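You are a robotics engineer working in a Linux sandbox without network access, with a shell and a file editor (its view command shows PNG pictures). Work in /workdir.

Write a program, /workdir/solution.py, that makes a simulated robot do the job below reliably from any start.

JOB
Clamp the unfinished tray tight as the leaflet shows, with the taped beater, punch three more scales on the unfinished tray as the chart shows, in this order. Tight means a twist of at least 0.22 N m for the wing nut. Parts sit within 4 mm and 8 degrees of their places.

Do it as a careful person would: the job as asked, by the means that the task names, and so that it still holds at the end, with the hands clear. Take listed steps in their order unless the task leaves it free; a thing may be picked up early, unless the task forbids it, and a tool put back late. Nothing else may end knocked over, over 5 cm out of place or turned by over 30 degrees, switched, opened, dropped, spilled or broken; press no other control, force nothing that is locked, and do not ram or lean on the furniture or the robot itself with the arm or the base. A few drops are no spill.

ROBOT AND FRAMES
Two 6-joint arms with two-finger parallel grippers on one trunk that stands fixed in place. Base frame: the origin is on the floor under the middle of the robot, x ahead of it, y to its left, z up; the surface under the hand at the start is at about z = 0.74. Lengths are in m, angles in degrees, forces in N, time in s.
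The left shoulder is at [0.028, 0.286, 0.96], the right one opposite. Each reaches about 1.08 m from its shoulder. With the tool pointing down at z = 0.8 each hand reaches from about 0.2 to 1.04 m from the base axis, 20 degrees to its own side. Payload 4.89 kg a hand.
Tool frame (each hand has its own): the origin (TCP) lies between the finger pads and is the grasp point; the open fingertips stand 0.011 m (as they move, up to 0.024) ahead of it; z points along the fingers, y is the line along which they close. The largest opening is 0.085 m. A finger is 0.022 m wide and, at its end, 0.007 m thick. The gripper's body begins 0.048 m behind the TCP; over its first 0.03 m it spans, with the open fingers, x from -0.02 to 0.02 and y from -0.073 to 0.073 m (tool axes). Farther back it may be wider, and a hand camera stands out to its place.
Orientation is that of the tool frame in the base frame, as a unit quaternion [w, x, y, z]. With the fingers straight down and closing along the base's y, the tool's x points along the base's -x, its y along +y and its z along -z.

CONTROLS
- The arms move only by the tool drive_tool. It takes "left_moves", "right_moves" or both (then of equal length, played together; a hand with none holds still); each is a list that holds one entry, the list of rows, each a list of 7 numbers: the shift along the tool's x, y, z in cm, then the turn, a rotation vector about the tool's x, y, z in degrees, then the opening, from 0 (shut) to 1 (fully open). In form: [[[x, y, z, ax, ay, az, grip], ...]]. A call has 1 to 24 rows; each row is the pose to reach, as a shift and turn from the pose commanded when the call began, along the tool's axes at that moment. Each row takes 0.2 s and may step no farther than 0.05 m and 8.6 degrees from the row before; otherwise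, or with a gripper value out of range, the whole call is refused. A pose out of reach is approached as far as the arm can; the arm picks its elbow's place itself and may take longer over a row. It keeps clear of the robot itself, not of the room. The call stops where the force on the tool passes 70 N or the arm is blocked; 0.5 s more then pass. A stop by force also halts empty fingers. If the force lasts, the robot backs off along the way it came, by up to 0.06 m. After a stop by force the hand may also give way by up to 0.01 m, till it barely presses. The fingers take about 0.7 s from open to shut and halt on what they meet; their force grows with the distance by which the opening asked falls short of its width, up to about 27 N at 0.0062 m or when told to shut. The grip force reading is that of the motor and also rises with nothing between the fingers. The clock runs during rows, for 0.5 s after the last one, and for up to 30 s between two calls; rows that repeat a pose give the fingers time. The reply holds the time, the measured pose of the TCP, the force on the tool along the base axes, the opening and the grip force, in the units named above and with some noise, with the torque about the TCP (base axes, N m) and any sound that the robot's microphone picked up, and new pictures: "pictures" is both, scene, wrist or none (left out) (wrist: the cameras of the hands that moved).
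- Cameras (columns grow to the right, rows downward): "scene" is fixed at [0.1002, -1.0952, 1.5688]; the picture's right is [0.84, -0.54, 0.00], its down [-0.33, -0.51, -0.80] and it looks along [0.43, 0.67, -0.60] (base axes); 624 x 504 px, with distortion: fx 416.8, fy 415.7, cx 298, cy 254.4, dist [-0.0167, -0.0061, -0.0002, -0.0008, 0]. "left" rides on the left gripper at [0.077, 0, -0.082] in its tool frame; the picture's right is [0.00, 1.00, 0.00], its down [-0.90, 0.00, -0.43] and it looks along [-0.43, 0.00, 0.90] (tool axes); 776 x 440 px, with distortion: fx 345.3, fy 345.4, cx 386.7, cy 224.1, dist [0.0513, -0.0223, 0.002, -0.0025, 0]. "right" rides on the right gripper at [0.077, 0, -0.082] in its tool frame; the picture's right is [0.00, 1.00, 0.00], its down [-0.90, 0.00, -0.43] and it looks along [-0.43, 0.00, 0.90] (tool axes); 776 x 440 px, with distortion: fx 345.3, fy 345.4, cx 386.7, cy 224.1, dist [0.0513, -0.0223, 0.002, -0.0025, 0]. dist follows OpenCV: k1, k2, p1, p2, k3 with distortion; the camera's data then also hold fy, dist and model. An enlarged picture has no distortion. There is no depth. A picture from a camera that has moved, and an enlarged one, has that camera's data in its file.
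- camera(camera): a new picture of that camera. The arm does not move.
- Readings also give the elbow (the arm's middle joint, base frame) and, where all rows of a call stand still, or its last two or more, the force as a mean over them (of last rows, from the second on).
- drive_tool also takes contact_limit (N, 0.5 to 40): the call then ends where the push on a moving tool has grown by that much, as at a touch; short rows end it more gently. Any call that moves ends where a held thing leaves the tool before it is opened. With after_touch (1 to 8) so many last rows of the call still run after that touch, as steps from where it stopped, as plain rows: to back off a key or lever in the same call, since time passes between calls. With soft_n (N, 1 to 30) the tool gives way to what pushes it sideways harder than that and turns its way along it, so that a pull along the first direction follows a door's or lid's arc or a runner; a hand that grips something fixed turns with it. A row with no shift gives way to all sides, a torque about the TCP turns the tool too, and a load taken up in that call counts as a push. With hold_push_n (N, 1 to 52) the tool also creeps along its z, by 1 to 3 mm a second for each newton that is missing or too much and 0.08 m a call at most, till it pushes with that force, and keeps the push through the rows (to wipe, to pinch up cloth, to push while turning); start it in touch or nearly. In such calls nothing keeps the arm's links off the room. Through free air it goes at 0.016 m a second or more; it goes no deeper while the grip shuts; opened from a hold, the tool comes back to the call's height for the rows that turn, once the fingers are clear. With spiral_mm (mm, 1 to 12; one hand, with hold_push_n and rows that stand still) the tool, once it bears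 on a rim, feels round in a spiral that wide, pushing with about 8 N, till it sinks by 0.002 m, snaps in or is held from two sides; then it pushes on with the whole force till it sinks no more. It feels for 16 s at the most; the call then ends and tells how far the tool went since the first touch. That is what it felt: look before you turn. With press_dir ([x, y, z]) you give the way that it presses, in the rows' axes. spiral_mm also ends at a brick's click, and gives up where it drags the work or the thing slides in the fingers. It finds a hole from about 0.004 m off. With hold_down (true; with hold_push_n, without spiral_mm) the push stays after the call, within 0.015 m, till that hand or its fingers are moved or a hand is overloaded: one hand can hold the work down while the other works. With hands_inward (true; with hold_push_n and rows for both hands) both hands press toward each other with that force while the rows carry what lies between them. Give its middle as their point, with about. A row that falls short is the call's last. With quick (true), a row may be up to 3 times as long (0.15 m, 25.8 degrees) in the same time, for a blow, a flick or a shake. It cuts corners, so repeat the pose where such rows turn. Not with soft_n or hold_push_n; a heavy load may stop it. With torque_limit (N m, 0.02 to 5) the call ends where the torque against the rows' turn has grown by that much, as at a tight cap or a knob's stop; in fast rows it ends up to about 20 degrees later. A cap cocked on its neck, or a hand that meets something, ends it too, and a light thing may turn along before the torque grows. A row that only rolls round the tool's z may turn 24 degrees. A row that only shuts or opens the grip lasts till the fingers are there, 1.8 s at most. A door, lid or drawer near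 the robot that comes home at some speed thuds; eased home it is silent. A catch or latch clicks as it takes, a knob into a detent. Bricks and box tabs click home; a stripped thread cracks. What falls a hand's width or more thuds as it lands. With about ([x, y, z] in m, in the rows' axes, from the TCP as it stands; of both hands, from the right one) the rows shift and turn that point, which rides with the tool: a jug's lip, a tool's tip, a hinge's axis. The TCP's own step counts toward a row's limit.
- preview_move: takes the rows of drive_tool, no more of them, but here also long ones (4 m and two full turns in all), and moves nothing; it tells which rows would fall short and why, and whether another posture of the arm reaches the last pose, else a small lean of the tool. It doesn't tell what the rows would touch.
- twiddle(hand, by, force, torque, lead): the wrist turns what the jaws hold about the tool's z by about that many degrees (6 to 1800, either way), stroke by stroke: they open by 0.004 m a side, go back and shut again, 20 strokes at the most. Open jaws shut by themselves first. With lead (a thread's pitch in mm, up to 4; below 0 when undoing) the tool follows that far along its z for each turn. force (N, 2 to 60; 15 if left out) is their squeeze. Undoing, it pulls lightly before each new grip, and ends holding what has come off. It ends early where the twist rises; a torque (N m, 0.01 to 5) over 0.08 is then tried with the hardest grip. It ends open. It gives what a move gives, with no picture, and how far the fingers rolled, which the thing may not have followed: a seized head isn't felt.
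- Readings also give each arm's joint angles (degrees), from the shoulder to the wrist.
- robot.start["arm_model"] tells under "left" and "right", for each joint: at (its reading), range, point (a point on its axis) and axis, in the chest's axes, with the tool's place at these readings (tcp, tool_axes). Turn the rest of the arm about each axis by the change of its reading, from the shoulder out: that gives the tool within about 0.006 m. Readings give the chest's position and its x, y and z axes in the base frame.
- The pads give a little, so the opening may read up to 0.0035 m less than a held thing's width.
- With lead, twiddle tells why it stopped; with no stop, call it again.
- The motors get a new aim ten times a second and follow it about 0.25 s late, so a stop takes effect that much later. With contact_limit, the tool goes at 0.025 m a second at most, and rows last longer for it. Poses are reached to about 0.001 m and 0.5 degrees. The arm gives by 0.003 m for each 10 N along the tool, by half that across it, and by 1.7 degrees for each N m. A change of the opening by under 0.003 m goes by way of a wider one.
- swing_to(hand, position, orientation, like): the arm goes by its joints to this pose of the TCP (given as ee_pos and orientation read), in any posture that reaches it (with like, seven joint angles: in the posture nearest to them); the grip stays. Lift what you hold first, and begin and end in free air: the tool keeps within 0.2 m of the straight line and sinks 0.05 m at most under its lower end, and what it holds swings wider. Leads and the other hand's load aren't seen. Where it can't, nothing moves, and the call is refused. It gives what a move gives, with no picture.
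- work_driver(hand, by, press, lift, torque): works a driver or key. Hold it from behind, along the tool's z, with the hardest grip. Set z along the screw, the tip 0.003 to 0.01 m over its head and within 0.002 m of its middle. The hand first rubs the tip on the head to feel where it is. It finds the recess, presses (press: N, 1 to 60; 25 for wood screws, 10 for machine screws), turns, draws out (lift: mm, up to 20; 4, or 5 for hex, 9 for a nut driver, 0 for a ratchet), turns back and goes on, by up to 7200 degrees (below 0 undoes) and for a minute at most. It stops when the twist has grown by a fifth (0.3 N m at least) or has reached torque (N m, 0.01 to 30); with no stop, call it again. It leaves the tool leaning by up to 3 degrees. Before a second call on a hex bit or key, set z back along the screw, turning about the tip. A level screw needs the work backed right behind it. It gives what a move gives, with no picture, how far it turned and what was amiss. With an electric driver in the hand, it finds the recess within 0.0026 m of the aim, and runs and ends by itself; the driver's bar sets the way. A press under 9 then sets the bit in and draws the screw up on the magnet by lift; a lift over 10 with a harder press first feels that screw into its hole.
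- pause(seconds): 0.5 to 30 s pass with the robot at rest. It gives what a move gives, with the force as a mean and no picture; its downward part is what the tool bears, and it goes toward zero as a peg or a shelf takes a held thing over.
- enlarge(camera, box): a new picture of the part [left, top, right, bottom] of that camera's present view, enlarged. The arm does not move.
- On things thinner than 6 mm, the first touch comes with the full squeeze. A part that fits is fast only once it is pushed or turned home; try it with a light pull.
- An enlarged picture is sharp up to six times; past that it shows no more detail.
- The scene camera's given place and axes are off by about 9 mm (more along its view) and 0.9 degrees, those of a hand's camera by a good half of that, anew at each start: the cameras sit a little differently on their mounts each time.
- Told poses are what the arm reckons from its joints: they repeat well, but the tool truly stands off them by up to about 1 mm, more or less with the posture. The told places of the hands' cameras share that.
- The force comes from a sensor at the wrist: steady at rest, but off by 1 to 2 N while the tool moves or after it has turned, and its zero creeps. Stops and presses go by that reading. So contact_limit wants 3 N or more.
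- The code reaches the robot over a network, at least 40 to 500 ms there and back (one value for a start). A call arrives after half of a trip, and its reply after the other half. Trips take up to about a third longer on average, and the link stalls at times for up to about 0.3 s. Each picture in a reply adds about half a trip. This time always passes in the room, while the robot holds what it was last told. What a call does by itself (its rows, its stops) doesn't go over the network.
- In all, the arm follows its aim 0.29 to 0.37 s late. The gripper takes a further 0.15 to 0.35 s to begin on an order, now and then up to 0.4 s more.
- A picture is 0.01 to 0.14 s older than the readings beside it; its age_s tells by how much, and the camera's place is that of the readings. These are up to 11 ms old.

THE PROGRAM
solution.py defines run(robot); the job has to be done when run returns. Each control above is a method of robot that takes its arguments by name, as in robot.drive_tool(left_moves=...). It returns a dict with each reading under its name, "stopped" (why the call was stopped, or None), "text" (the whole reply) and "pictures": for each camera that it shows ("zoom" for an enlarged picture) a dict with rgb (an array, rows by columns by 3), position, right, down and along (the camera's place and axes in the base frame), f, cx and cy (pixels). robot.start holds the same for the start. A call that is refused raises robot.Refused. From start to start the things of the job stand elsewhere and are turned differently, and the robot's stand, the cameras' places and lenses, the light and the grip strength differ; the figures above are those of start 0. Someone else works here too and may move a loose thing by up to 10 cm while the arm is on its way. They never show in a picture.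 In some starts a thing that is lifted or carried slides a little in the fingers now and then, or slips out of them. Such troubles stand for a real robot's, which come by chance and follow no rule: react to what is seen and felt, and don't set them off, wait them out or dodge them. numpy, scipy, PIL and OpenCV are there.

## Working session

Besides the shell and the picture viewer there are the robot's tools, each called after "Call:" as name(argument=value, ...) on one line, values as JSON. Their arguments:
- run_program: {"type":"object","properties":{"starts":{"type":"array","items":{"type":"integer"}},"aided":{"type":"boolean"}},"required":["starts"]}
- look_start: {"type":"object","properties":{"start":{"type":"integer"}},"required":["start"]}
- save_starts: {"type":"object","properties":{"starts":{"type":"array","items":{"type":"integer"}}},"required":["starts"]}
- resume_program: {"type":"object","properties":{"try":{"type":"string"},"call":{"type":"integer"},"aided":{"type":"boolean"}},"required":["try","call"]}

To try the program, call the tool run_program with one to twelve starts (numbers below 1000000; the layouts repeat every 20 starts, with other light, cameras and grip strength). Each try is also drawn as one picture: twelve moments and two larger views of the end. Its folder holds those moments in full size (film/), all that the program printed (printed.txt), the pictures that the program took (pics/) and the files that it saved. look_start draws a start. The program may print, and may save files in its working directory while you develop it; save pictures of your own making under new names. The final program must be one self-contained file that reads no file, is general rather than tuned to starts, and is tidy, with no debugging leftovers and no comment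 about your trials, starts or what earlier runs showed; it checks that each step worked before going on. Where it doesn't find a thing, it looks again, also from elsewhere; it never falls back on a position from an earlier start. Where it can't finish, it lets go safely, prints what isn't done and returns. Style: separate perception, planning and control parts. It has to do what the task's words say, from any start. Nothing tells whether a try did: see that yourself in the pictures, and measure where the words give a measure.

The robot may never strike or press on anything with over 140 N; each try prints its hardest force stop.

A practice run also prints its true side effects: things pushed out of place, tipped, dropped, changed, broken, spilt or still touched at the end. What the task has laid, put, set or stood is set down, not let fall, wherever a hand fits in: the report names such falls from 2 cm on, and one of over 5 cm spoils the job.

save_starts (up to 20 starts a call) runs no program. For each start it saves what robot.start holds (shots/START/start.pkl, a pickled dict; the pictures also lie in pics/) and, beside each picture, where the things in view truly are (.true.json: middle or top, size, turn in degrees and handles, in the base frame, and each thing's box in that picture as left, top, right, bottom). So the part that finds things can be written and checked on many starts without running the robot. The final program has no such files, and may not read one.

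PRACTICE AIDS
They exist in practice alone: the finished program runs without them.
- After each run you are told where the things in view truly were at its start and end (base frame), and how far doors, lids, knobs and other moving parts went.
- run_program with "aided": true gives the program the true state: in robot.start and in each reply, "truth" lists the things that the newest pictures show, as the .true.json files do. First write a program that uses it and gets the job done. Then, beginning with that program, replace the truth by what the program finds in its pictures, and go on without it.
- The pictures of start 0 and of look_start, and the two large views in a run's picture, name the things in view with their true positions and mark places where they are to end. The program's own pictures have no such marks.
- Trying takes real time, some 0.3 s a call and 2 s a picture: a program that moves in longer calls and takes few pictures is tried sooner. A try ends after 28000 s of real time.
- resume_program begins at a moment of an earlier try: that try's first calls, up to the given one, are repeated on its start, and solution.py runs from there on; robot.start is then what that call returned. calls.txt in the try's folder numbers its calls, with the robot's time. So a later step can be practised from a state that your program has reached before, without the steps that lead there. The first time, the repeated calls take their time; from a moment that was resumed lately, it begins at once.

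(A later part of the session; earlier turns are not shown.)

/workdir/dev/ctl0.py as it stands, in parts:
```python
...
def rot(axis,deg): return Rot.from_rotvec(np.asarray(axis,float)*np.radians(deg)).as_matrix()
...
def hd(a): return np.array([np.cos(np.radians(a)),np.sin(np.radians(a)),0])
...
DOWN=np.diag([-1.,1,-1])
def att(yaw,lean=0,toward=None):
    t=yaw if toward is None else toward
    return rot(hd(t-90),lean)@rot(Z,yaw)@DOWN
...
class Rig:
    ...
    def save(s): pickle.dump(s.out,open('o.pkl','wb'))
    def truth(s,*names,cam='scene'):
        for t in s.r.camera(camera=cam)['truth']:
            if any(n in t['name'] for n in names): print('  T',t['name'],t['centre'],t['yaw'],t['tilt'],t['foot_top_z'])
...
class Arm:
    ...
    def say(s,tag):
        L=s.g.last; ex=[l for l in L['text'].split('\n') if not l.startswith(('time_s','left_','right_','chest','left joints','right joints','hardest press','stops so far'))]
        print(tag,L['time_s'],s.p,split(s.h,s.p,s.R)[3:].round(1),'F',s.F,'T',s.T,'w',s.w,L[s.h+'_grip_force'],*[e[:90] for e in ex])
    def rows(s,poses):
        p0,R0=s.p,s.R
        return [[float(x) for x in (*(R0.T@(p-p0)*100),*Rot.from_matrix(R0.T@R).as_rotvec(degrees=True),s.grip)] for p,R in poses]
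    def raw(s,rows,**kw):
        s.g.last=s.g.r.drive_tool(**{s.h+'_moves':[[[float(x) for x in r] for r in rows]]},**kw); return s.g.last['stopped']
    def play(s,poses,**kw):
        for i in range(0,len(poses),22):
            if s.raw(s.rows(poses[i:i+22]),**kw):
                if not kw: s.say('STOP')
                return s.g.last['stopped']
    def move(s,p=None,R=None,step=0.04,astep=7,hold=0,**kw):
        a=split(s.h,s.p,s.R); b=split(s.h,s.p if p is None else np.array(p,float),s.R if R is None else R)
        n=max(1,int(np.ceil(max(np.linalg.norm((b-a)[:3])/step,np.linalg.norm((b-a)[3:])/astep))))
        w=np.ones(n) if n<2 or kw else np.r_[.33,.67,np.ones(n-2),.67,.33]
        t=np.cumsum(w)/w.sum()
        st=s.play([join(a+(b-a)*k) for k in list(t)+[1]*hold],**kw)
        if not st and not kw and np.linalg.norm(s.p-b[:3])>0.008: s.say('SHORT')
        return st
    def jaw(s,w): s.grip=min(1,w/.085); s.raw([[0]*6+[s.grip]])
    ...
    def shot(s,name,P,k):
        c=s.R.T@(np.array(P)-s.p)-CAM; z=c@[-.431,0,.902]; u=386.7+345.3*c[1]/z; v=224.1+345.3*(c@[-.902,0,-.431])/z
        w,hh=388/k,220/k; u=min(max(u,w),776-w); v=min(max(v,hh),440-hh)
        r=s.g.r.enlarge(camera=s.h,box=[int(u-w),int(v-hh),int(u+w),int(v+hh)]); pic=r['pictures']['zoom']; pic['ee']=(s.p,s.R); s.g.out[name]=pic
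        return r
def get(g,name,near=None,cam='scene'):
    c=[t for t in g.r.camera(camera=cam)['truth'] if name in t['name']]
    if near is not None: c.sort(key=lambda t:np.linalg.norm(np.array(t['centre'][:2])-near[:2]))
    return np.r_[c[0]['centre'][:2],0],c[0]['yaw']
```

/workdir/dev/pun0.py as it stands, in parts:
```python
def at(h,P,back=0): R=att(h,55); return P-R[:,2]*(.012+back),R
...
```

View /workdir/view/o.png

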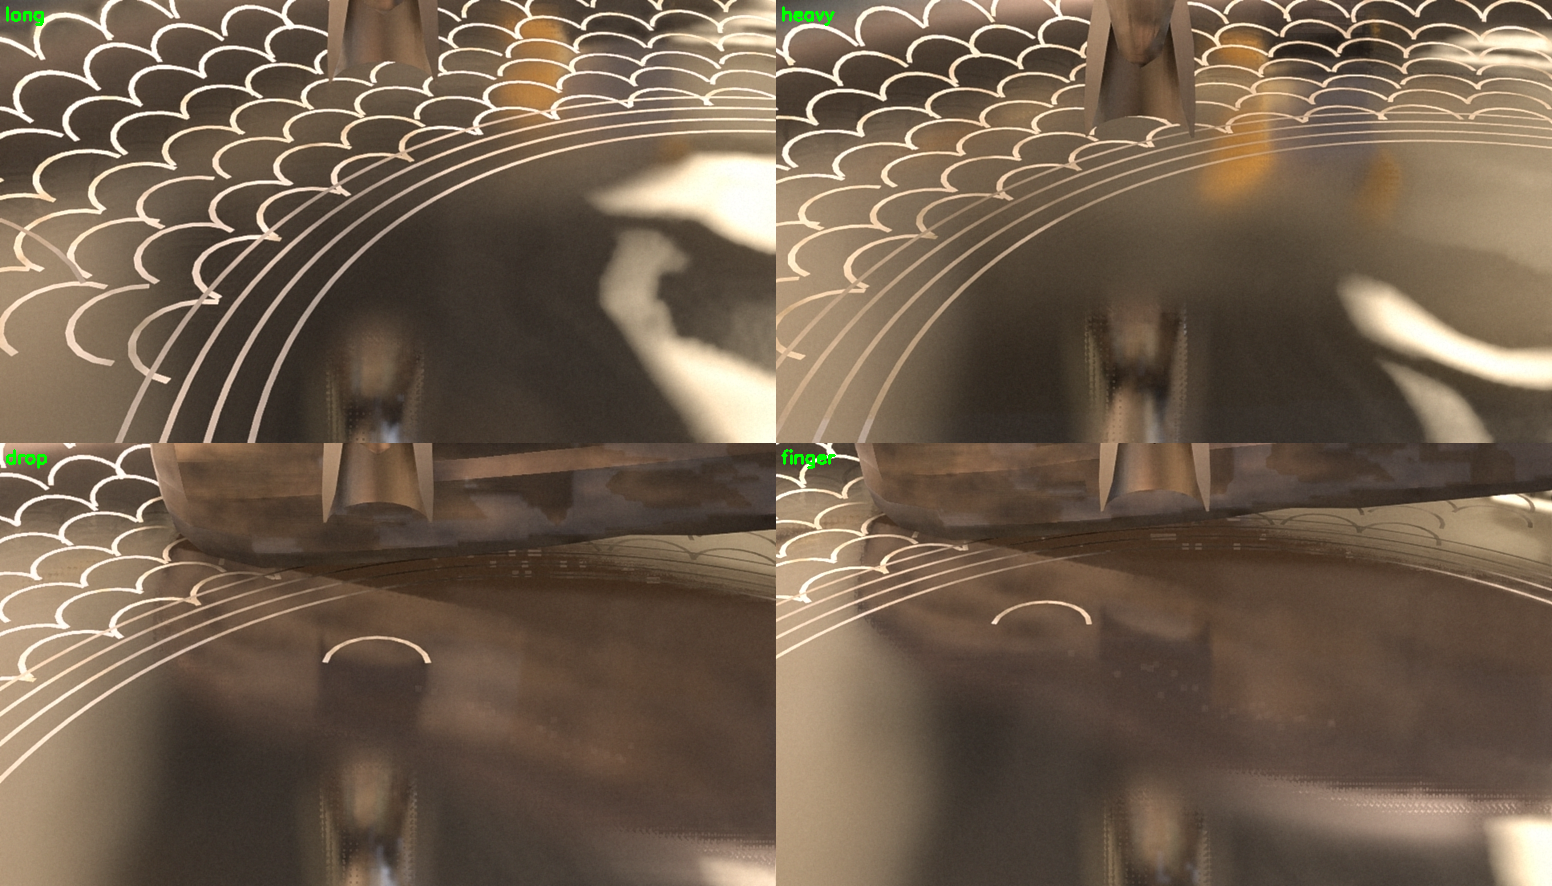

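```bash
cd /workdir; sed -n '/^def get/,$p' runs/013_start8/solution.py; head -30 runs/013_start8/printed.txt | cut -c1-200;  for i in 007 008 009 010 011 012; do echo == $i; sed -n '/^def run/,$p' runs/${i}_start8/solution.py | head -40; done
```

```text
def get(g,name,near=None,cam='scene'):
    c=[t for t in g.r.camera(camera=cam)['truth'] if name in t['name']]
    if near is not None: c.sort(key=lambda t:np.linalg.norm(np.array(t['centre'][:2])-near[:2]))
    return np.r_[c[0]['centre'][:2],0],c[0]['yaw']
def run(robot):
    g=Rig(robot); L=Arm(g,'left'); A=Arm(g,'right')
    B=np.array([.4553,-.13,0]); pad=np.array([.694,-.155,0])
    L.move([.4,.4,1.1],DOWN)
    s=np.array([.304,-.046,0]); s2=np.array([.35,-.52,0])
    A.grip=.5; A.move(s+Z*.92,att(-41)); A.move(s+Z*.766,hold=1); A.jaw(0); A.move(s+Z*.85); A.move(s2+Z*.85,DOWN); A.move(s2+Z*.7665,hold=1); A.jaw(.045); A.move(s2+Z*.93)
    A.grip=.88; A.move(pad+[0,-.066,.93],DOWN); A.move(pad+[0,-.066,.7635],DOWN,hold=1); A.jaw(0)
    A.move(pad+[0,-.066,.85],DOWN); A.move(B+[0,-.066,.85],DOWN); A.move(B+[0,-.066,.794],DOWN,step=.01)
    A.jaw(.07); A.move(B+[0,-.066,.95])
    az=135; R=att(az+90+180,51,az+180); A.grip=.42
    for i in range(2):
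        tr,yaw=get(g,'tray'); print(tr,yaw)
        gp=tr+hd(az)*.150+Z*.7745
        A.move(gp-R[:,2]*.06+Z*.1,R); A.move(gp-R[:,2]*.06,R)
    A.move(gp,R,step=.01,hold=1); A.jaw(0); g.truth('tray')
    A.move(gp+Z*.16,R,step=.02);g.truth('tray')
    R=rot(Z,2)@R; az+=2
    A.move(B+hd(az)*.152+Z*.935,R,step=.03); A.move(B+hd(az)*.152+Z*.84,R,step=.02,hold=1); c,_=get(g,'tray'); print(c)
    A.move(np.r_[(A.p+B-c)[:2],.8195],R,step=.005); A.jaw(.03); A.move(A.p-R[:,2]*.06);A.move(A.p+Z*.1); g.truth('tray')
    for s,yaw,side in((np.array([.349,-.402,0]),-36,-1),(s2,0,1)):
        st=B+Y*.179*side
        A.grip=.5; A.move(s+Z*.92,att(yaw)); A.move(s+Z*.766,hold=1); A.jaw(0); A.move(s+Z*.92)
        Rs=att(90*side)
        A.move(st+Z*.92,Rs); A.move(st+Z*.89,Rs,hold=1); c,_=get(g,'strap',st,'right'); A.move(A.p+st-c,hold=1)
        A.raw([[0]*7]*3,hold_push_n=6,spiral_mm=4); A.say('spiral')
        A.move(np.r_[A.p[:2],.845],Rs,step=.003,contact_limit=5); A.say('down')
        A.jaw(.04); A.move(st+Z*.92)
    for A,n,yaw,side in((A,np.array([.454,-.404,0]),57,-1),(L,np.array([.294,.052,0]),-45,1)):
        st=B+Y*.179*side
        A.move(n+Z*.93,att(yaw)); A.jaw(.058); A.move(n+Z*.768,step=.02,hold=1); A.say('nut'); A.jaw(0); A.move(n+Z*.93)
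        y0=0
        A.move(st+Z*.93,att(y0)); A.move(st+Z*.892,hold=1); c,_=get(g,'nut',st,A.h); A.move(A.p+st-c,hold=1)
        A.raw([[0]*7]*3,hold_push_n=6,spiral_mm=4); A.say('spiral')
        A.raw([[0,0,0,0,0,15*(i+1),0] for i in range(7)],hold_push_n=5); A.say('turn')
        for k in range(11):
            A.raw([[0,0,0,0,0,0,.68]]+[[0,0,0,0,0,-22.5*(i+1),.68] for i in range(8)]+[[0,0,0,0,0,-180,.68],[0,0,0,0,0,-180,0]])
            A.raw([[0,0,.0625*(i+1)/8,0,0,22.5*(i+1),0] for i in range(8)],torque_limit=.3)
            if k in(0,5,10) or g.last['stopped']: A.say(f's{k}')
        A.raw([[0,0,0,0,0,0,.68]]+[[0,0,0,0,0,-22.5*(i+1),.68] for i in range(8)]+[[0,0,0,0,0,-180,.68],[0,0,0,0,0,-180,0]])
        g.truth('nut',cam=A.h)
        A.raw([[0,0,0,0,0,10*(i+1),0] for i in range(4)]); t0=A.T[2]; o=[]
        for k in range(40):
            A.raw([[0,0,0,0,0,3,0]]*3); o.append((round(split(A.h,A.p,A.R)[5].item(),1),A.T[2].item(),A.w))
            if A.T[2]-t0>.45: break
        print(o); A.pause(2); A.say('hold'); A.jaw(.06); A.pause(); A.say('open'); g.truth('nut','strap','tray',cam=A.h)
        A.move(A.p+Z*.1); A.move([.4,.45*side-.1,1.1],DOWN)
    g.save()
[ 0.729 -0.612  0.   ] -92.0
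[ 0.729 -0.612  0.   ] -92.0
STOP 54.1 [ 0.6088 -0.5012  0.7914] [-36.1 -36.6  45.3] F [-0.2 -0.8 -0.6] T [-0.01 -0.09  0.17] w 0.0354 0.0 the right forearm leant on something, up to 88 N hardest press of base, trunk or arm so fa
  T unfinished tray [0.732, -0.614, 0.763] -92.0 1 [0.738, 0.788]
  T unfinished tray [0.719, -0.595, 0.821] -98.0 35 [0.674, 0.968]
[ 0.476 -0.141  0.   ]
  T unfinished tray [0.457, -0.129, 0.805] -90.0 0 [0.784, 0.826]
spiral 113.5 [ 0.4552 -0.3093  0.8554] [  0.5  -0.2 -90.3] F [-4.2  7.7  6.1] T [ 0.21 -0.17  0.03] w 0.0241 27.5 the right tool went since the first touch: [-0.0007, -0.001, -0.0002] hardest press of
down 114.8 [ 0.4552 -0.3094  0.8554] [  0.6  -0.1 -90.3] F [-1.1  5.1  0.9] T [ 0.1  -0.01  0.01] w 0.0241 28.3 hardest press of base, trunk or arm so far: 83 N stops so far: 1 stopped in row 3 (right
spiral 156.5 [0.4542 0.0471 0.8515] [-0.5 -0.2 90.5] F [7.8 1.4 4.3] T [-0.32  0.44 -0.12] w 0.0241 27.8 the right tool went since the first touch: [-0.0019, -0.0002, -0.0004] hardest press of base, t
down 157.8 [0.4542 0.0472 0.8515] [-0.5 -0.2 90.4] F [ 2.8 -1.2  1.3] T [-0.1   0.03 -0.02] w 0.0241 27.8 hardest press of base, trunk or arm so far: 83 N stops so far: 1 stopped in row 3 (right hand)
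nut 169.6 [ 0.4545 -0.4039  0.7678] [ 0.1  0.1 56.7] F [-1.1 -0.7  0.8] T [ 0.09 -0.17  0.05] w 0.0575 0.0 hardest press of base, trunk or arm so far: 83 N stops so far: 1
spiral 187.7 [ 0.4561 -0.3094  0.8709] [-0.1 -0.3 -0. ] F [-1.4  0.3  1.4] T [ 0.1  -0.29  0.05] w 0.0452 28.1 the right tool went since the first touch: [0.0, 0.0, -0.0001] hardest press of base, tru
turn 190.0 [ 0.4549 -0.31    0.8705] [   0.2   -0.  -105.2] F [-8.  -3.8  5.6] T [ 0.26 -0.36  0.17] w 0.0452 27.3 hardest press of base, trunk or arm so far: 83 N stops so far: 1
s0 198.4 [ 0.4551 -0.309   0.8686] [   0.   -0. -105.] F [-5.6 -0.7  0.9] T [ 0.42 -0.32  0.15] w 0.0452 27.4 hardest press of base, trunk or arm so far: 83 N stops so far: 1
s5 235.7 [ 0.4551 -0.3092  0.8657] [   0.1    0.1 -105. ] F [-6.  -1.1  1. ] T [ 0.3  -0.48  0.1 ] w 0.0452 27.8 hardest press of base, trunk or arm so far: 83 N stops so far: 1
s10 274.1 [ 0.4551 -0.3091  0.8627] [  -0.1    0.1 -104.8] F [-5.  -0.1  2. ] T [ 0.32 -0.23  0.13] w 0.0452 27.3 hardest press of base, trunk or arm so far: 83 N stops so far: 1
  T wing nut [0.294, 0.052, 0.753] 45.0 0 [0.74, 0.766]
  T wing nut [0.455, -0.309, 0.851] 164.0 0 [0.838, 0.864]
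[(32.0, 0.08, 0.0452), (29.0, 0.09, 0.0452), (26.1, 0.08, 0.0452), (23.1, 0.07, 0.0452), (20.0, 0.01, 0.0452), (17.1, 0.09, 0.0452), (14.0, 0.09, 0.0452), (11.0, 0.09, 0.0452), (7.9, 0.09, 0.0452), (5
hold 342.9 [ 0.4552 -0.3091  0.8619] [ -0.2  -0.  -84.7] F [-5.6 -0.7  1.1] T [ 0.33 -0.51  0.17] w 0.0452 27.7 hardest press of base, trunk or arm so far: 83 N stops so far: 1
open 345.6 [ 0.456  -0.3098  0.8627] [ -0.2  -0.  -85.2] F [-2.9 -2.1  1.4] T [ 0.26 -0.46  0.1 ] w 0.0598 0.0 hardest press of base, trunk or arm so far: 83 N stops so far: 1
  T unfinished tray [0.455, -0.129, 0.807] -89.0 2 [0.782, 0.833]
  T clamp strap [0.454, 0.049, 0.836] 91.0 8 [0.826, 0.847]
  T clamp strap [0.455, -0.31, 0.831] -90.0 4 [0.823, 0.839]
  T wing nut [0.294, 0.052, 0.753] 45.0 0 [0.74, 0.766]
  T wing nut [0.455, -0.309, 0.85] 5.0 0 [0.837, 0.863]
nut 360.0 [0.2945 0.0513 0.7682] [ -0.1   0.1 -45.2] F [-0.8 -1.1  0.7] T [ 0.06 -0.02  0.02] w 0.0585 0.1 hardest press of base, trunk or arm so far: 83 N stops so far: 1
spiral 377.6 [0.4563 0.0489 0.8706] [-0.2 -0.5  0.3] F [-0.6  0.3  0.1] T [ 0.12 -0.1   0.02] w 0.0452 27.7 the left tool went since the first touch: [0.0, 0.0, -0.0001] hardest press of base, trunk o
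turn 379.8 [0.4546 0.0476 0.8697] [  -0.1   -0.1 -104.8] F [-7.  -2.8  6.7] T [-0.1   0.24  0.06] w 0.0452 27.2 hardest press of base, trunk or arm so far: 83 N stops so far: 1
== 007
def run(robot):
    g=Rig(robot); L=Arm(g,'left'); A=Arm(g,'right')
    B=np.array([.455,-.13,0]); pad=np.array([.694,-.155,0]); tr=np.array([.7292,-.612,0])
    L.move([.4,.4,1.1],DOWN)
    A.move(pad+[0,-.066,.85],DOWN); A.say('above'); A.pause(); A.say('p'); A.pause(); A.say('p')
    A.jaw(.075); A.say('jaw')
    A.move(pad+[0,-.066,.765],DOWN); A.say('down')
    A.move(pad+[0,-.066,.745],DOWN,step=.002,contact_limit=4); A.say('touch'); A.pause(); A.say('p')
    A.move(pad+[0,-.066,.7635],DOWN); A.say('down')
    A.jaw(0); A.say('grip')
    A.move(pad+[0,-.066,.85],DOWN); A.say('up'); A.pause(); A.say('p')
    A.move(B+[0,-.066,.85],DOWN); g.truth('pad')
    A.move(B+[0,-.066,.815],DOWN); A.say('pre')
    A.move(B+[0,-.066,.785],DOWN,step=.003,contact_limit=6); A.say('touch'); g.truth('pad')
    A.jaw(.07); A.move(B+[0,-.066,.95]); g.truth('pad')
    az=135; R=att(az+90+180,45,az+180)
    gp=tr+hd(az)*.150+Z*.775
    A.move(gp-R[:,2]*.06+Z*.1,R); A.jaw(.035)
    print(robot.preview_move(right_moves=[A.rows([(gp,R),(gp+[.5,0,0],R),(np.array([.25,-.45,.9]),R),(gp,att(200))])]))
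    A.move(gp-R[:,2]*.06,R); A.say('pre')
    A.move(gp,R,step=.005,contact_limit=4); A.say('in'); g.scene('in',gp); A.shot('inh',gp,2.5)
    A.jaw(0); A.say('grip'); A.pause(); A.say('p'); g.truth('tray'); g.scene('grip',gp); A.shot('griph',gp,2.5)
    A.move(gp+Z*.06,R,step=.01); A.say('up'); A.pause(); A.say('p'); g.truth('tray');g.scene('up',gp+Z*.05); A.shot('uph',A.p,2.5)
    A.pause(5); A.say('p'); g.truth('tray')
    g.save()
== 008
def run(robot):
    g=Rig(robot); L=Arm(g,'left'); A=Arm(g,'right')
    B=np.array([.455,-.13,0])
    tr,yaw=get(g,'tray'); print(tr,yaw)
    az=135; R=att(az+90+180,45,az+180)
    gp=tr+hd(az)*.150+Z*.775
    A.move(gp-R[:,2]*.06,R); A.say('pre')
    A.move(gp,R,step=.005,contact_limit=4); A.say('in'); g.scene('in',gp); A.shot('inh',gp,2.5)
    A.jaw(0); A.say('grip'); A.pause(); A.say('p'); g.truth('tray'); A.shot('griph',gp,2.5)
    A.move(gp+Z*.06,R,step=.01); A.say('up'); A.pause(); A.say('p'); g.truth('tray'); A.shot('uph',A.p,2.5)
    A.pause(5); A.say('p'); g.truth('tray')
    A.move(gp+Z*.16,R,step=.02)
    A.move(B+hd(az)*.15+Z*.935,R,step=.02); A.say('over'); g.truth('tray')
    A.move(B+hd(az)*.15+Z*.85,R,step=.01); A.say('over'); g.truth('tray')
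    A.move(B+hd(az)*.15+Z*.81,R,step=.003,contact_limit=7); A.say('down'); g.truth('tray')
    A.jaw(.03); g.truth('tray'); A.move(A.p-R[:,2]*.06);A.move(A.p+Z*.1); g.truth('tray')
    g.save()
== 009
def run(robot):
    g=Rig(robot); L=Arm(g,'left'); A=Arm(g,'right')
    B=np.array([.455,-.13,0])
    tr,yaw=get(g,'tray'); print(tr,yaw)
    az=135; R=att(az+90+180,52,az+180)
    gp=tr+hd(az)*.150+Z*.7755
    A.move(gp-R[:,2]*.06,R)
    A.move(gp,R,step=.005,contact_limit=4); A.say('in')
    A.jaw(0); A.say('grip'); g.truth('tray'); A.shot('griph',gp,2.5)
    A.move(gp+Z*.06,R,step=.01); A.say('up'); g.truth('tray'); A.shot('uph',A.p,2.5)
    A.move(gp+Z*.16,R,step=.02)
    A.move(B+hd(az)*.15+Z*.935,R,step=.03); g.truth('tray')
    A.move(B+hd(az)*.15+Z*.84,R,step=.02); A.say('over'); g.truth('tray')
    A.move(B+hd(az)*.15+Z*.81,R,step=.003,contact_limit=5); A.say('down'); g.truth('tray')
    A.jaw(.03); A.move(A.p-R[:,2]*.06);A.move(A.p+Z*.1); g.truth('tray')
    for s,yaw,side in((np.array([.349,-.402,0]),-36,-1),(np.array([.304,-.046,0]),-41,1)):
        st=B+Y*.179*side
        A.move(s+Z*.92,att(yaw)); A.jaw(.045); A.move(s+Z*.766,hold=1); A.jaw(0); A.say('strap'); A.move(s+Z*.92); A.say('up')
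        Rs=att(90*side)
        A.move(st+Z*.92,Rs); A.move(st+Z*.895,Rs,hold=1); A.shot(f'strap{side}',A.p-Z*.02,2.2); g.truth('strap')
        A.move(st+Z*.845,Rs,step=.003,contact_limit=5); A.say('down'); g.truth('strap')
        A.jaw(.04); A.move(st+Z*.92); A.shot(f'on{side}',st+Z*.84,3)
    n=np.array([.454,-.404,0]); st=B-Y*.179
    A.move(n+Z*.93,att(57)); A.jaw(.062); A.move(n+Z*.768,step=.005,contact_limit=5); A.say('nut'); A.jaw(0); A.say('nut'); A.move(n+Z*.93)
    A.move(st+Z*.93,att(90)); A.move(st+Z*.90,hold=1); A.shot('nut',A.p-Z*.02,2.2); g.truth('nut')
    A.move(st+Z*.87,step=.002,contact_limit=4); A.say('down'); g.truth('nut'); A.shot('nuton',A.p-Z*.02,2.2)
    g.save()
== 010
def run(robot):
    g=Rig(robot); L=Arm(g,'left'); A=Arm(g,'right')
    B=np.array([.4555,-.13,0])
    n=np.array([.454,-.404,0]); st=B-Y*.179
    A.move(n+Z*.93,att(57)); A.jaw(.058); A.move(n+Z*.768,step=.005,contact_limit=5); A.say('nut'); A.jaw(0); A.say('nut'); A.move(n+Z*.93)
    A.move(st+Z*.93,att(90)); A.move(st+Z*.90,hold=1); A.shot('nut',A.p-Z*.02,2.2); g.truth('nut')
    A.move(st+Z*.87,step=.002,contact_limit=4); A.say('down'); g.truth('nut'); A.shot('nuton',A.p-Z*.02,2.2)
    A.raw([[0]*7]*3,hold_push_n=5); A.say('push')
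    A.raw([[0,0,0,0,0,15*(i+1),0] for i in range(12)],hold_push_n=5); A.say('turn'); g.truth('nut'); A.shot('t1',A.p-Z*.02,2.2)
    for i in range(4):
        g.last=robot.twiddle(hand='right',by=720 if i==0 else 1800,lead=1.25,torque=0.35); A.say('tw'); g.truth('nut'); A.shot(f'tw{i}',A.p-Z*.02,2.2)
    g.save()
== 011
def run(robot):
    g=Rig(robot); L=Arm(g,'left'); A=Arm(g,'right')
    B=np.array([.4555,-.13,0]); st=B-Y*.179
    for i in range(8):
        print(g.last['time_s'],[(t['centre'],t['yaw'],t['tilt']) for t in robot.camera(camera='right')['truth'] if 'strap' in t['name'] or 'tray' in t['name']])
        A.pause(0.5 if i<5 else 4)
    n=np.array([.454,-.404,0])
    for k in(.25,.5,.75,1):
        A.move(st+(n-st)*k+Z*.925,att(-90+147*k)); A.say('m')
        print(g.last['time_s'],[(t['centre'],t['yaw'],t['tilt']) for t in robot.camera(camera='right')['truth'] if 'strap' in t['name'] or 'tray' in t['name']])
== 012
def run(robot):
    g=Rig(robot); L=Arm(g,'left'); A=Arm(g,'right',0)
    A.say('now'); g.truth('strap',cam='right'); A.shot('a',A.p-Z*.02,2.2)
    A.raw([[0]*7]*3,hold_push_n=6,spiral_mm=4); A.say('spiral'); g.truth('strap',cam='right'); A.shot('b',A.p-Z*.02,2.2)
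    g.save()
```

Call:
save_starts(starts=[28,48,68,88,108,128,148,168,188,208,228,248])

```text
shots/28: start.pkl, pics/000_scene.true.json, pics/000_right.true.json, pics/000_left.true.json
shots/48: start.pkl, pics/000_scene.true.json, pics/000_right.true.json, pics/000_left.true.json
shots/68: start.pkl, pics/000_scene.true.json, pics/000_right.true.json, pics/000_left.true.json
shots/88: start.pkl, pics/000_scene.true.json, pics/000_right.true.json, pics/000_left.true.json
shots/108: start.pkl, pics/000_scene.true.json, pics/000_right.true.json, pics/000_left.true.json
shots/128: start.pkl, pics/000_scene.true.json, pics/000_right.true.json, pics/000_left.true.json
shots/148: start.pkl, pics/000_scene.true.json, pics/000_right.true.json, pics/000_left.true.json
shots/168: start.pkl, pics/000_scene.true.json, pics/000_right.true.json, pics/000_left.true.json
shots/188: start.pkl, pics/000_scene.true.json, pics/000_right.true.json, pics/000_left.true.json
shots/208: start.pkl, pics/000_scene.true.json, pics/000_right.true.json, pics/000_left.true.json
shots/228: start.pkl, pics/000_scene.true.json, pics/000_right.true.json, pics/000_left.true.json
shots/248: start.pkl, pics/000_scene.true.json, pics/000_right.true.json, pics/000_left.true.json
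```

```bash
cd /workdir; python -c "
import pickle,json
for s in [8]+list(range(28,249,20)):
    d=pickle.load(open(f'shots/{s}/start.pkl','rb')); t=json.load(open(f'shots/{s}/pics/000_scene.true.json'))['things']
    print(s,d['left_ee_pos'],d['right_ee_pos'],d['pictures']['scene']['position'],int(d['pictures']['scene']['rgb'].astype(int).sum()),d['pictures']['scene']['rgb'].mean((0,1)).round(1),[x['centre'] for x in t if 'punch' in x['name'] or 'tray' in x['name']])
"
```

```text
8 [0.5226, 0.2021, 1.1131] [0.6616, -0.3456, 1.1047] [ 0.2773 -1.0573  1.6956] 121449614 [148.  130.1 108.1] [[0.729, -0.612, 0.761], [0.639, 0.03, 0.796]]
28 [0.6315, 0.296, 1.0382] [0.6459, -0.2998, 1.0579] [ 0.046  -1.3084  1.8545] 99389336 [117.1 106.7  92.2] [[0.729, -0.612, 0.761], [0.639, 0.03, 0.796]]
48 [0.5276, 0.188, 1.0362] [0.6172, -0.2618, 1.041] [ 0.1091 -1.0083  1.6651] 94645183 [123.2 101.3  76.5] [[0.729, -0.612, 0.761], [0.639, 0.03, 0.796]]
68 [0.5264, 0.1935, 1.1359] [0.582, -0.3585, 1.1365] [-0.0299 -1.1884  1.9369] 106177169 [127.4 115.8  94.4] [[0.729, -0.612, 0.761], [0.639, 0.03, 0.796]]
88 [0.5814, 0.2682, 1.0864] [0.5723, -0.2468, 1.1007] [ 0.0354 -1.0557  1.5571] 107332650 [133.7 117.5  90. ] [[0.729, -0.612, 0.761], [0.639, 0.03, 0.796]]
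108 [0.6128, 0.2019, 1.0636] [0.606, -0.2395, 1.0803] [0.2287 0.328  1.8085] 108348781 [129.8 118.   96.7] [[0.729, -0.612, 0.761], [0.639, 0.03, 0.796]]
128 [0.5415, 0.1457, 1.115] [0.5055, -0.2424, 1.1032] [-0.519  -1.9585  2.2243] 100297499 [123.  110.2  85.8] [[0.729, -0.612, 0.761], [0.639, 0.03, 0.796]]
148 [0.5213, 0.2061, 1.0522] [0.5402, -0.2619, 1.0741] [-0.1595 -1.6243  2.0257] 120526035 [146.4 131.1 105.7] [[0.729, -0.612, 0.761], [0.639, 0.03, 0.796]]
168 [0.5373, 0.157, 1.0594] [0.6983, -0.3136, 1.0324] [ 0.0426 -0.9007  1.7188] 115059259 [146.5 123.7  95.7] [[0.729, -0.612, 0.761], [0.639, 0.03, 0.796]]
188 [0.5951, 0.167, 1.1118] [0.6572, -0.3194, 1.0568] [-0.1819 -1.6841  1.9313] 105472567 [130.5 114.4  90.4] [[0.729, -0.612, 0.761], [0.639, 0.03, 0.796]]
208 [0.5261, 0.1937, 1.0873] [0.5785, -0.2367, 1.0723] [-0.2255 -1.5424  2.078 ] 109050850 [127.6 119.1 100.1] [[0.729, -0.612, 0.761], [0.639, 0.03, 0.796]]
228 [0.5066, 0.2405, 1.1226] [0.5774, -0.2531, 1.0885] [0.1177 0.5157 2.1114] 104262744 [122.4 114.2  94.9] [[0.729, -0.612, 0.761], [0.639, 0.03, 0.796]]
248 [0.616, 0.2714, 1.1115] [0.5281, -0.317, 1.042] [-0.0465 -1.3686  1.718 ] 110374345 [130.1 124.2  96.7] [[0.729, -0.612, 0.761], [0.639, 0.03, 0.796]]
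```

```bash
cd /workdir; cat > dev/par0.py <<'EOF'
KEYS=[(0.6315,0.296),(0.5276,0.188),(0.5264,0.1935),(0.5814,0.2682),(0.6128,0.2019),(0.5415,0.1457),(0.5213,0.2061),(0.5373,0.157),(0.5951,0.167),(0.5261,0.1937),(0.5066,0.2405),(0.616,0.2714)]
ZS=[1.0382,1.0362,1.1359,1.0864,1.0636,1.115,1.0522,1.0594,1.1118,1.0873,1.1226,1.1115]
def index(robot): return int(np.argmin(np.linalg.norm(np.c_[KEYS,ZS]-robot.start['left_ee_pos'],axis=1)))
def prep(robot):
    g=Rig(robot); L=Arm(g,'left'); A=Arm(g,'right')
    B=np.array([.4553,-.13,0]); L.move([.35,.55,1.1],DOWN); A.grip=.88
    for h in(.93,.81):
        pad,_=get(g,'pad'); A.move(pad+[0,-.066,h],DOWN)
    pad,_=get(g,'pad'); A.move(pad+[0,-.066,.8]); A.move(pad+[0,-.066,.7635],DOWN,hold=1); A.jaw(0)
    A.move(pad+[0,-.066,.85],DOWN); A.move(B+[0,-.066,.85],DOWN); A.move(B+[0,-.066,.794],DOWN,step=.01)
    A.jaw(.07); A.move(B+[0,-.066,.95])
    az=160; R=att(az+90+180,51,az+180); A.grip=.42
    for h in(.1,0,0):
        tr,yaw=get(g,'tray'); gp=tr+hd(az)*.150+Z*.775; A.move(gp-R[:,2]*.06+Z*h,R)
    A.move(gp,R,step=.01,hold=1); A.jaw(0); A.move(gp+Z*.2,R,step=.02)
    R=rot(Z,-20)@R; az-=20
    A.move(B+hd(az)*.152+Z*.975,R,step=.03); A.move(B+hd(az)*.152+Z*.84,R,step=.02,hold=1); c,_=get(g,'tray',cam='right')
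    A.move(np.r_[(A.p+B-c)[:2],.8195],R,step=.005); A.jaw(.03); A.move(A.p-R[:,2]*.06);A.move(A.p+Z*.15); A.move([.5,-.1,1.05],DOWN)
    return g,L,A,B
def take_beater(g,A,off):
    A.grip=.9
    for h in(1,.82,.81):
        c,y=get(g,'beater'); gp=c+hd(y)*off; A.move(gp+Z*h,att(y))
    A.move(gp+Z*.765,step=.02,hold=1); A.jaw(0); A.move(gp+Z*1.0,step=.02); A.move([.55,-.5,1.0],att(0),step=.03,astep=5)
def take_punch(g,L):
    P=np.array([.640,.03,.808])
    L.grip=.4; p,R=at(-45,P,.05); L.move(p+Z*.1,R); L.move(p,R); L.move(*at(-45,P),step=.01,hold=1); L.jaw(0)
    L.play([at(h,P+Z*.004) for h in np.linspace(-45,-90,10)]+[at(-90,P+Z*.001)]); L.jaw(.03)
    L.play([at(h,P) for h in np.linspace(-90,-45,8)]); L.jaw(0)
    L.move(L.p+Z*.05,step=.01); L.move(L.p+Z*.1)
def place(g,L,T):
    T=np.r_[T,.795]; L.move(*at(-90,T+Z*.16)); L.move(*at(-90,T+Z*.09),hold=1); L.move(L.p-Z*.044,step=.002,contact_limit=3); L.move(L.p-Z*.001); g.truth('punch',cam='left')
    return T
def see(g,L,T,n): L.move(L.p+Z*.02,hold=1); L.shot(n,T,3); g.save()
EOF
cat dev/ctl0.py dev/pun0.py dev/par0.py > solution.py; cat >> solution.py <<'EOF'
def run(robot):
    i=index(robot); g,L,A,B=prep(robot)
    take_beater(g,A,.02); take_punch(g,L)
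    T=place(g,L,[.49,-.17]); p=T-Y*.008; p[2]=.916
    ov=[.02,.04,.06][i%3]
    ps=[(p+Z*h,DOWN) for h in(.29-ov,.145-ov,-ov,.1,.1)]
    A.move(*ps[0],hold=1); A.raw(A.rows(ps[1:]),quick=True); A.say('hit'); A.move(p+Z*.1); A.move(p+Z*.1); see(g,L,T,f'd0 {ov}')
    H,d=[(.03,.08),(.06,.08),(.1,.08),(.16,.08),(.25,.08),(.385,.08),(.03,0),(.08,0),(.2,0),(.06,.135),(.12,.135),(.3,.135)][i]
    T=place(g,L,[.47,-.17]); p=T-Y*.008-X*d; p[2]=.916+H
    A.move(p+Z*.02,hold=1); A.move(p,hold=1); g.truth('beater',cam='right'); A.jaw(.085); A.say('drop'); A.move(A.p+Z*.05); see(g,L,T,f'{H} {d}')
EOF
```

```text
(no output)
```

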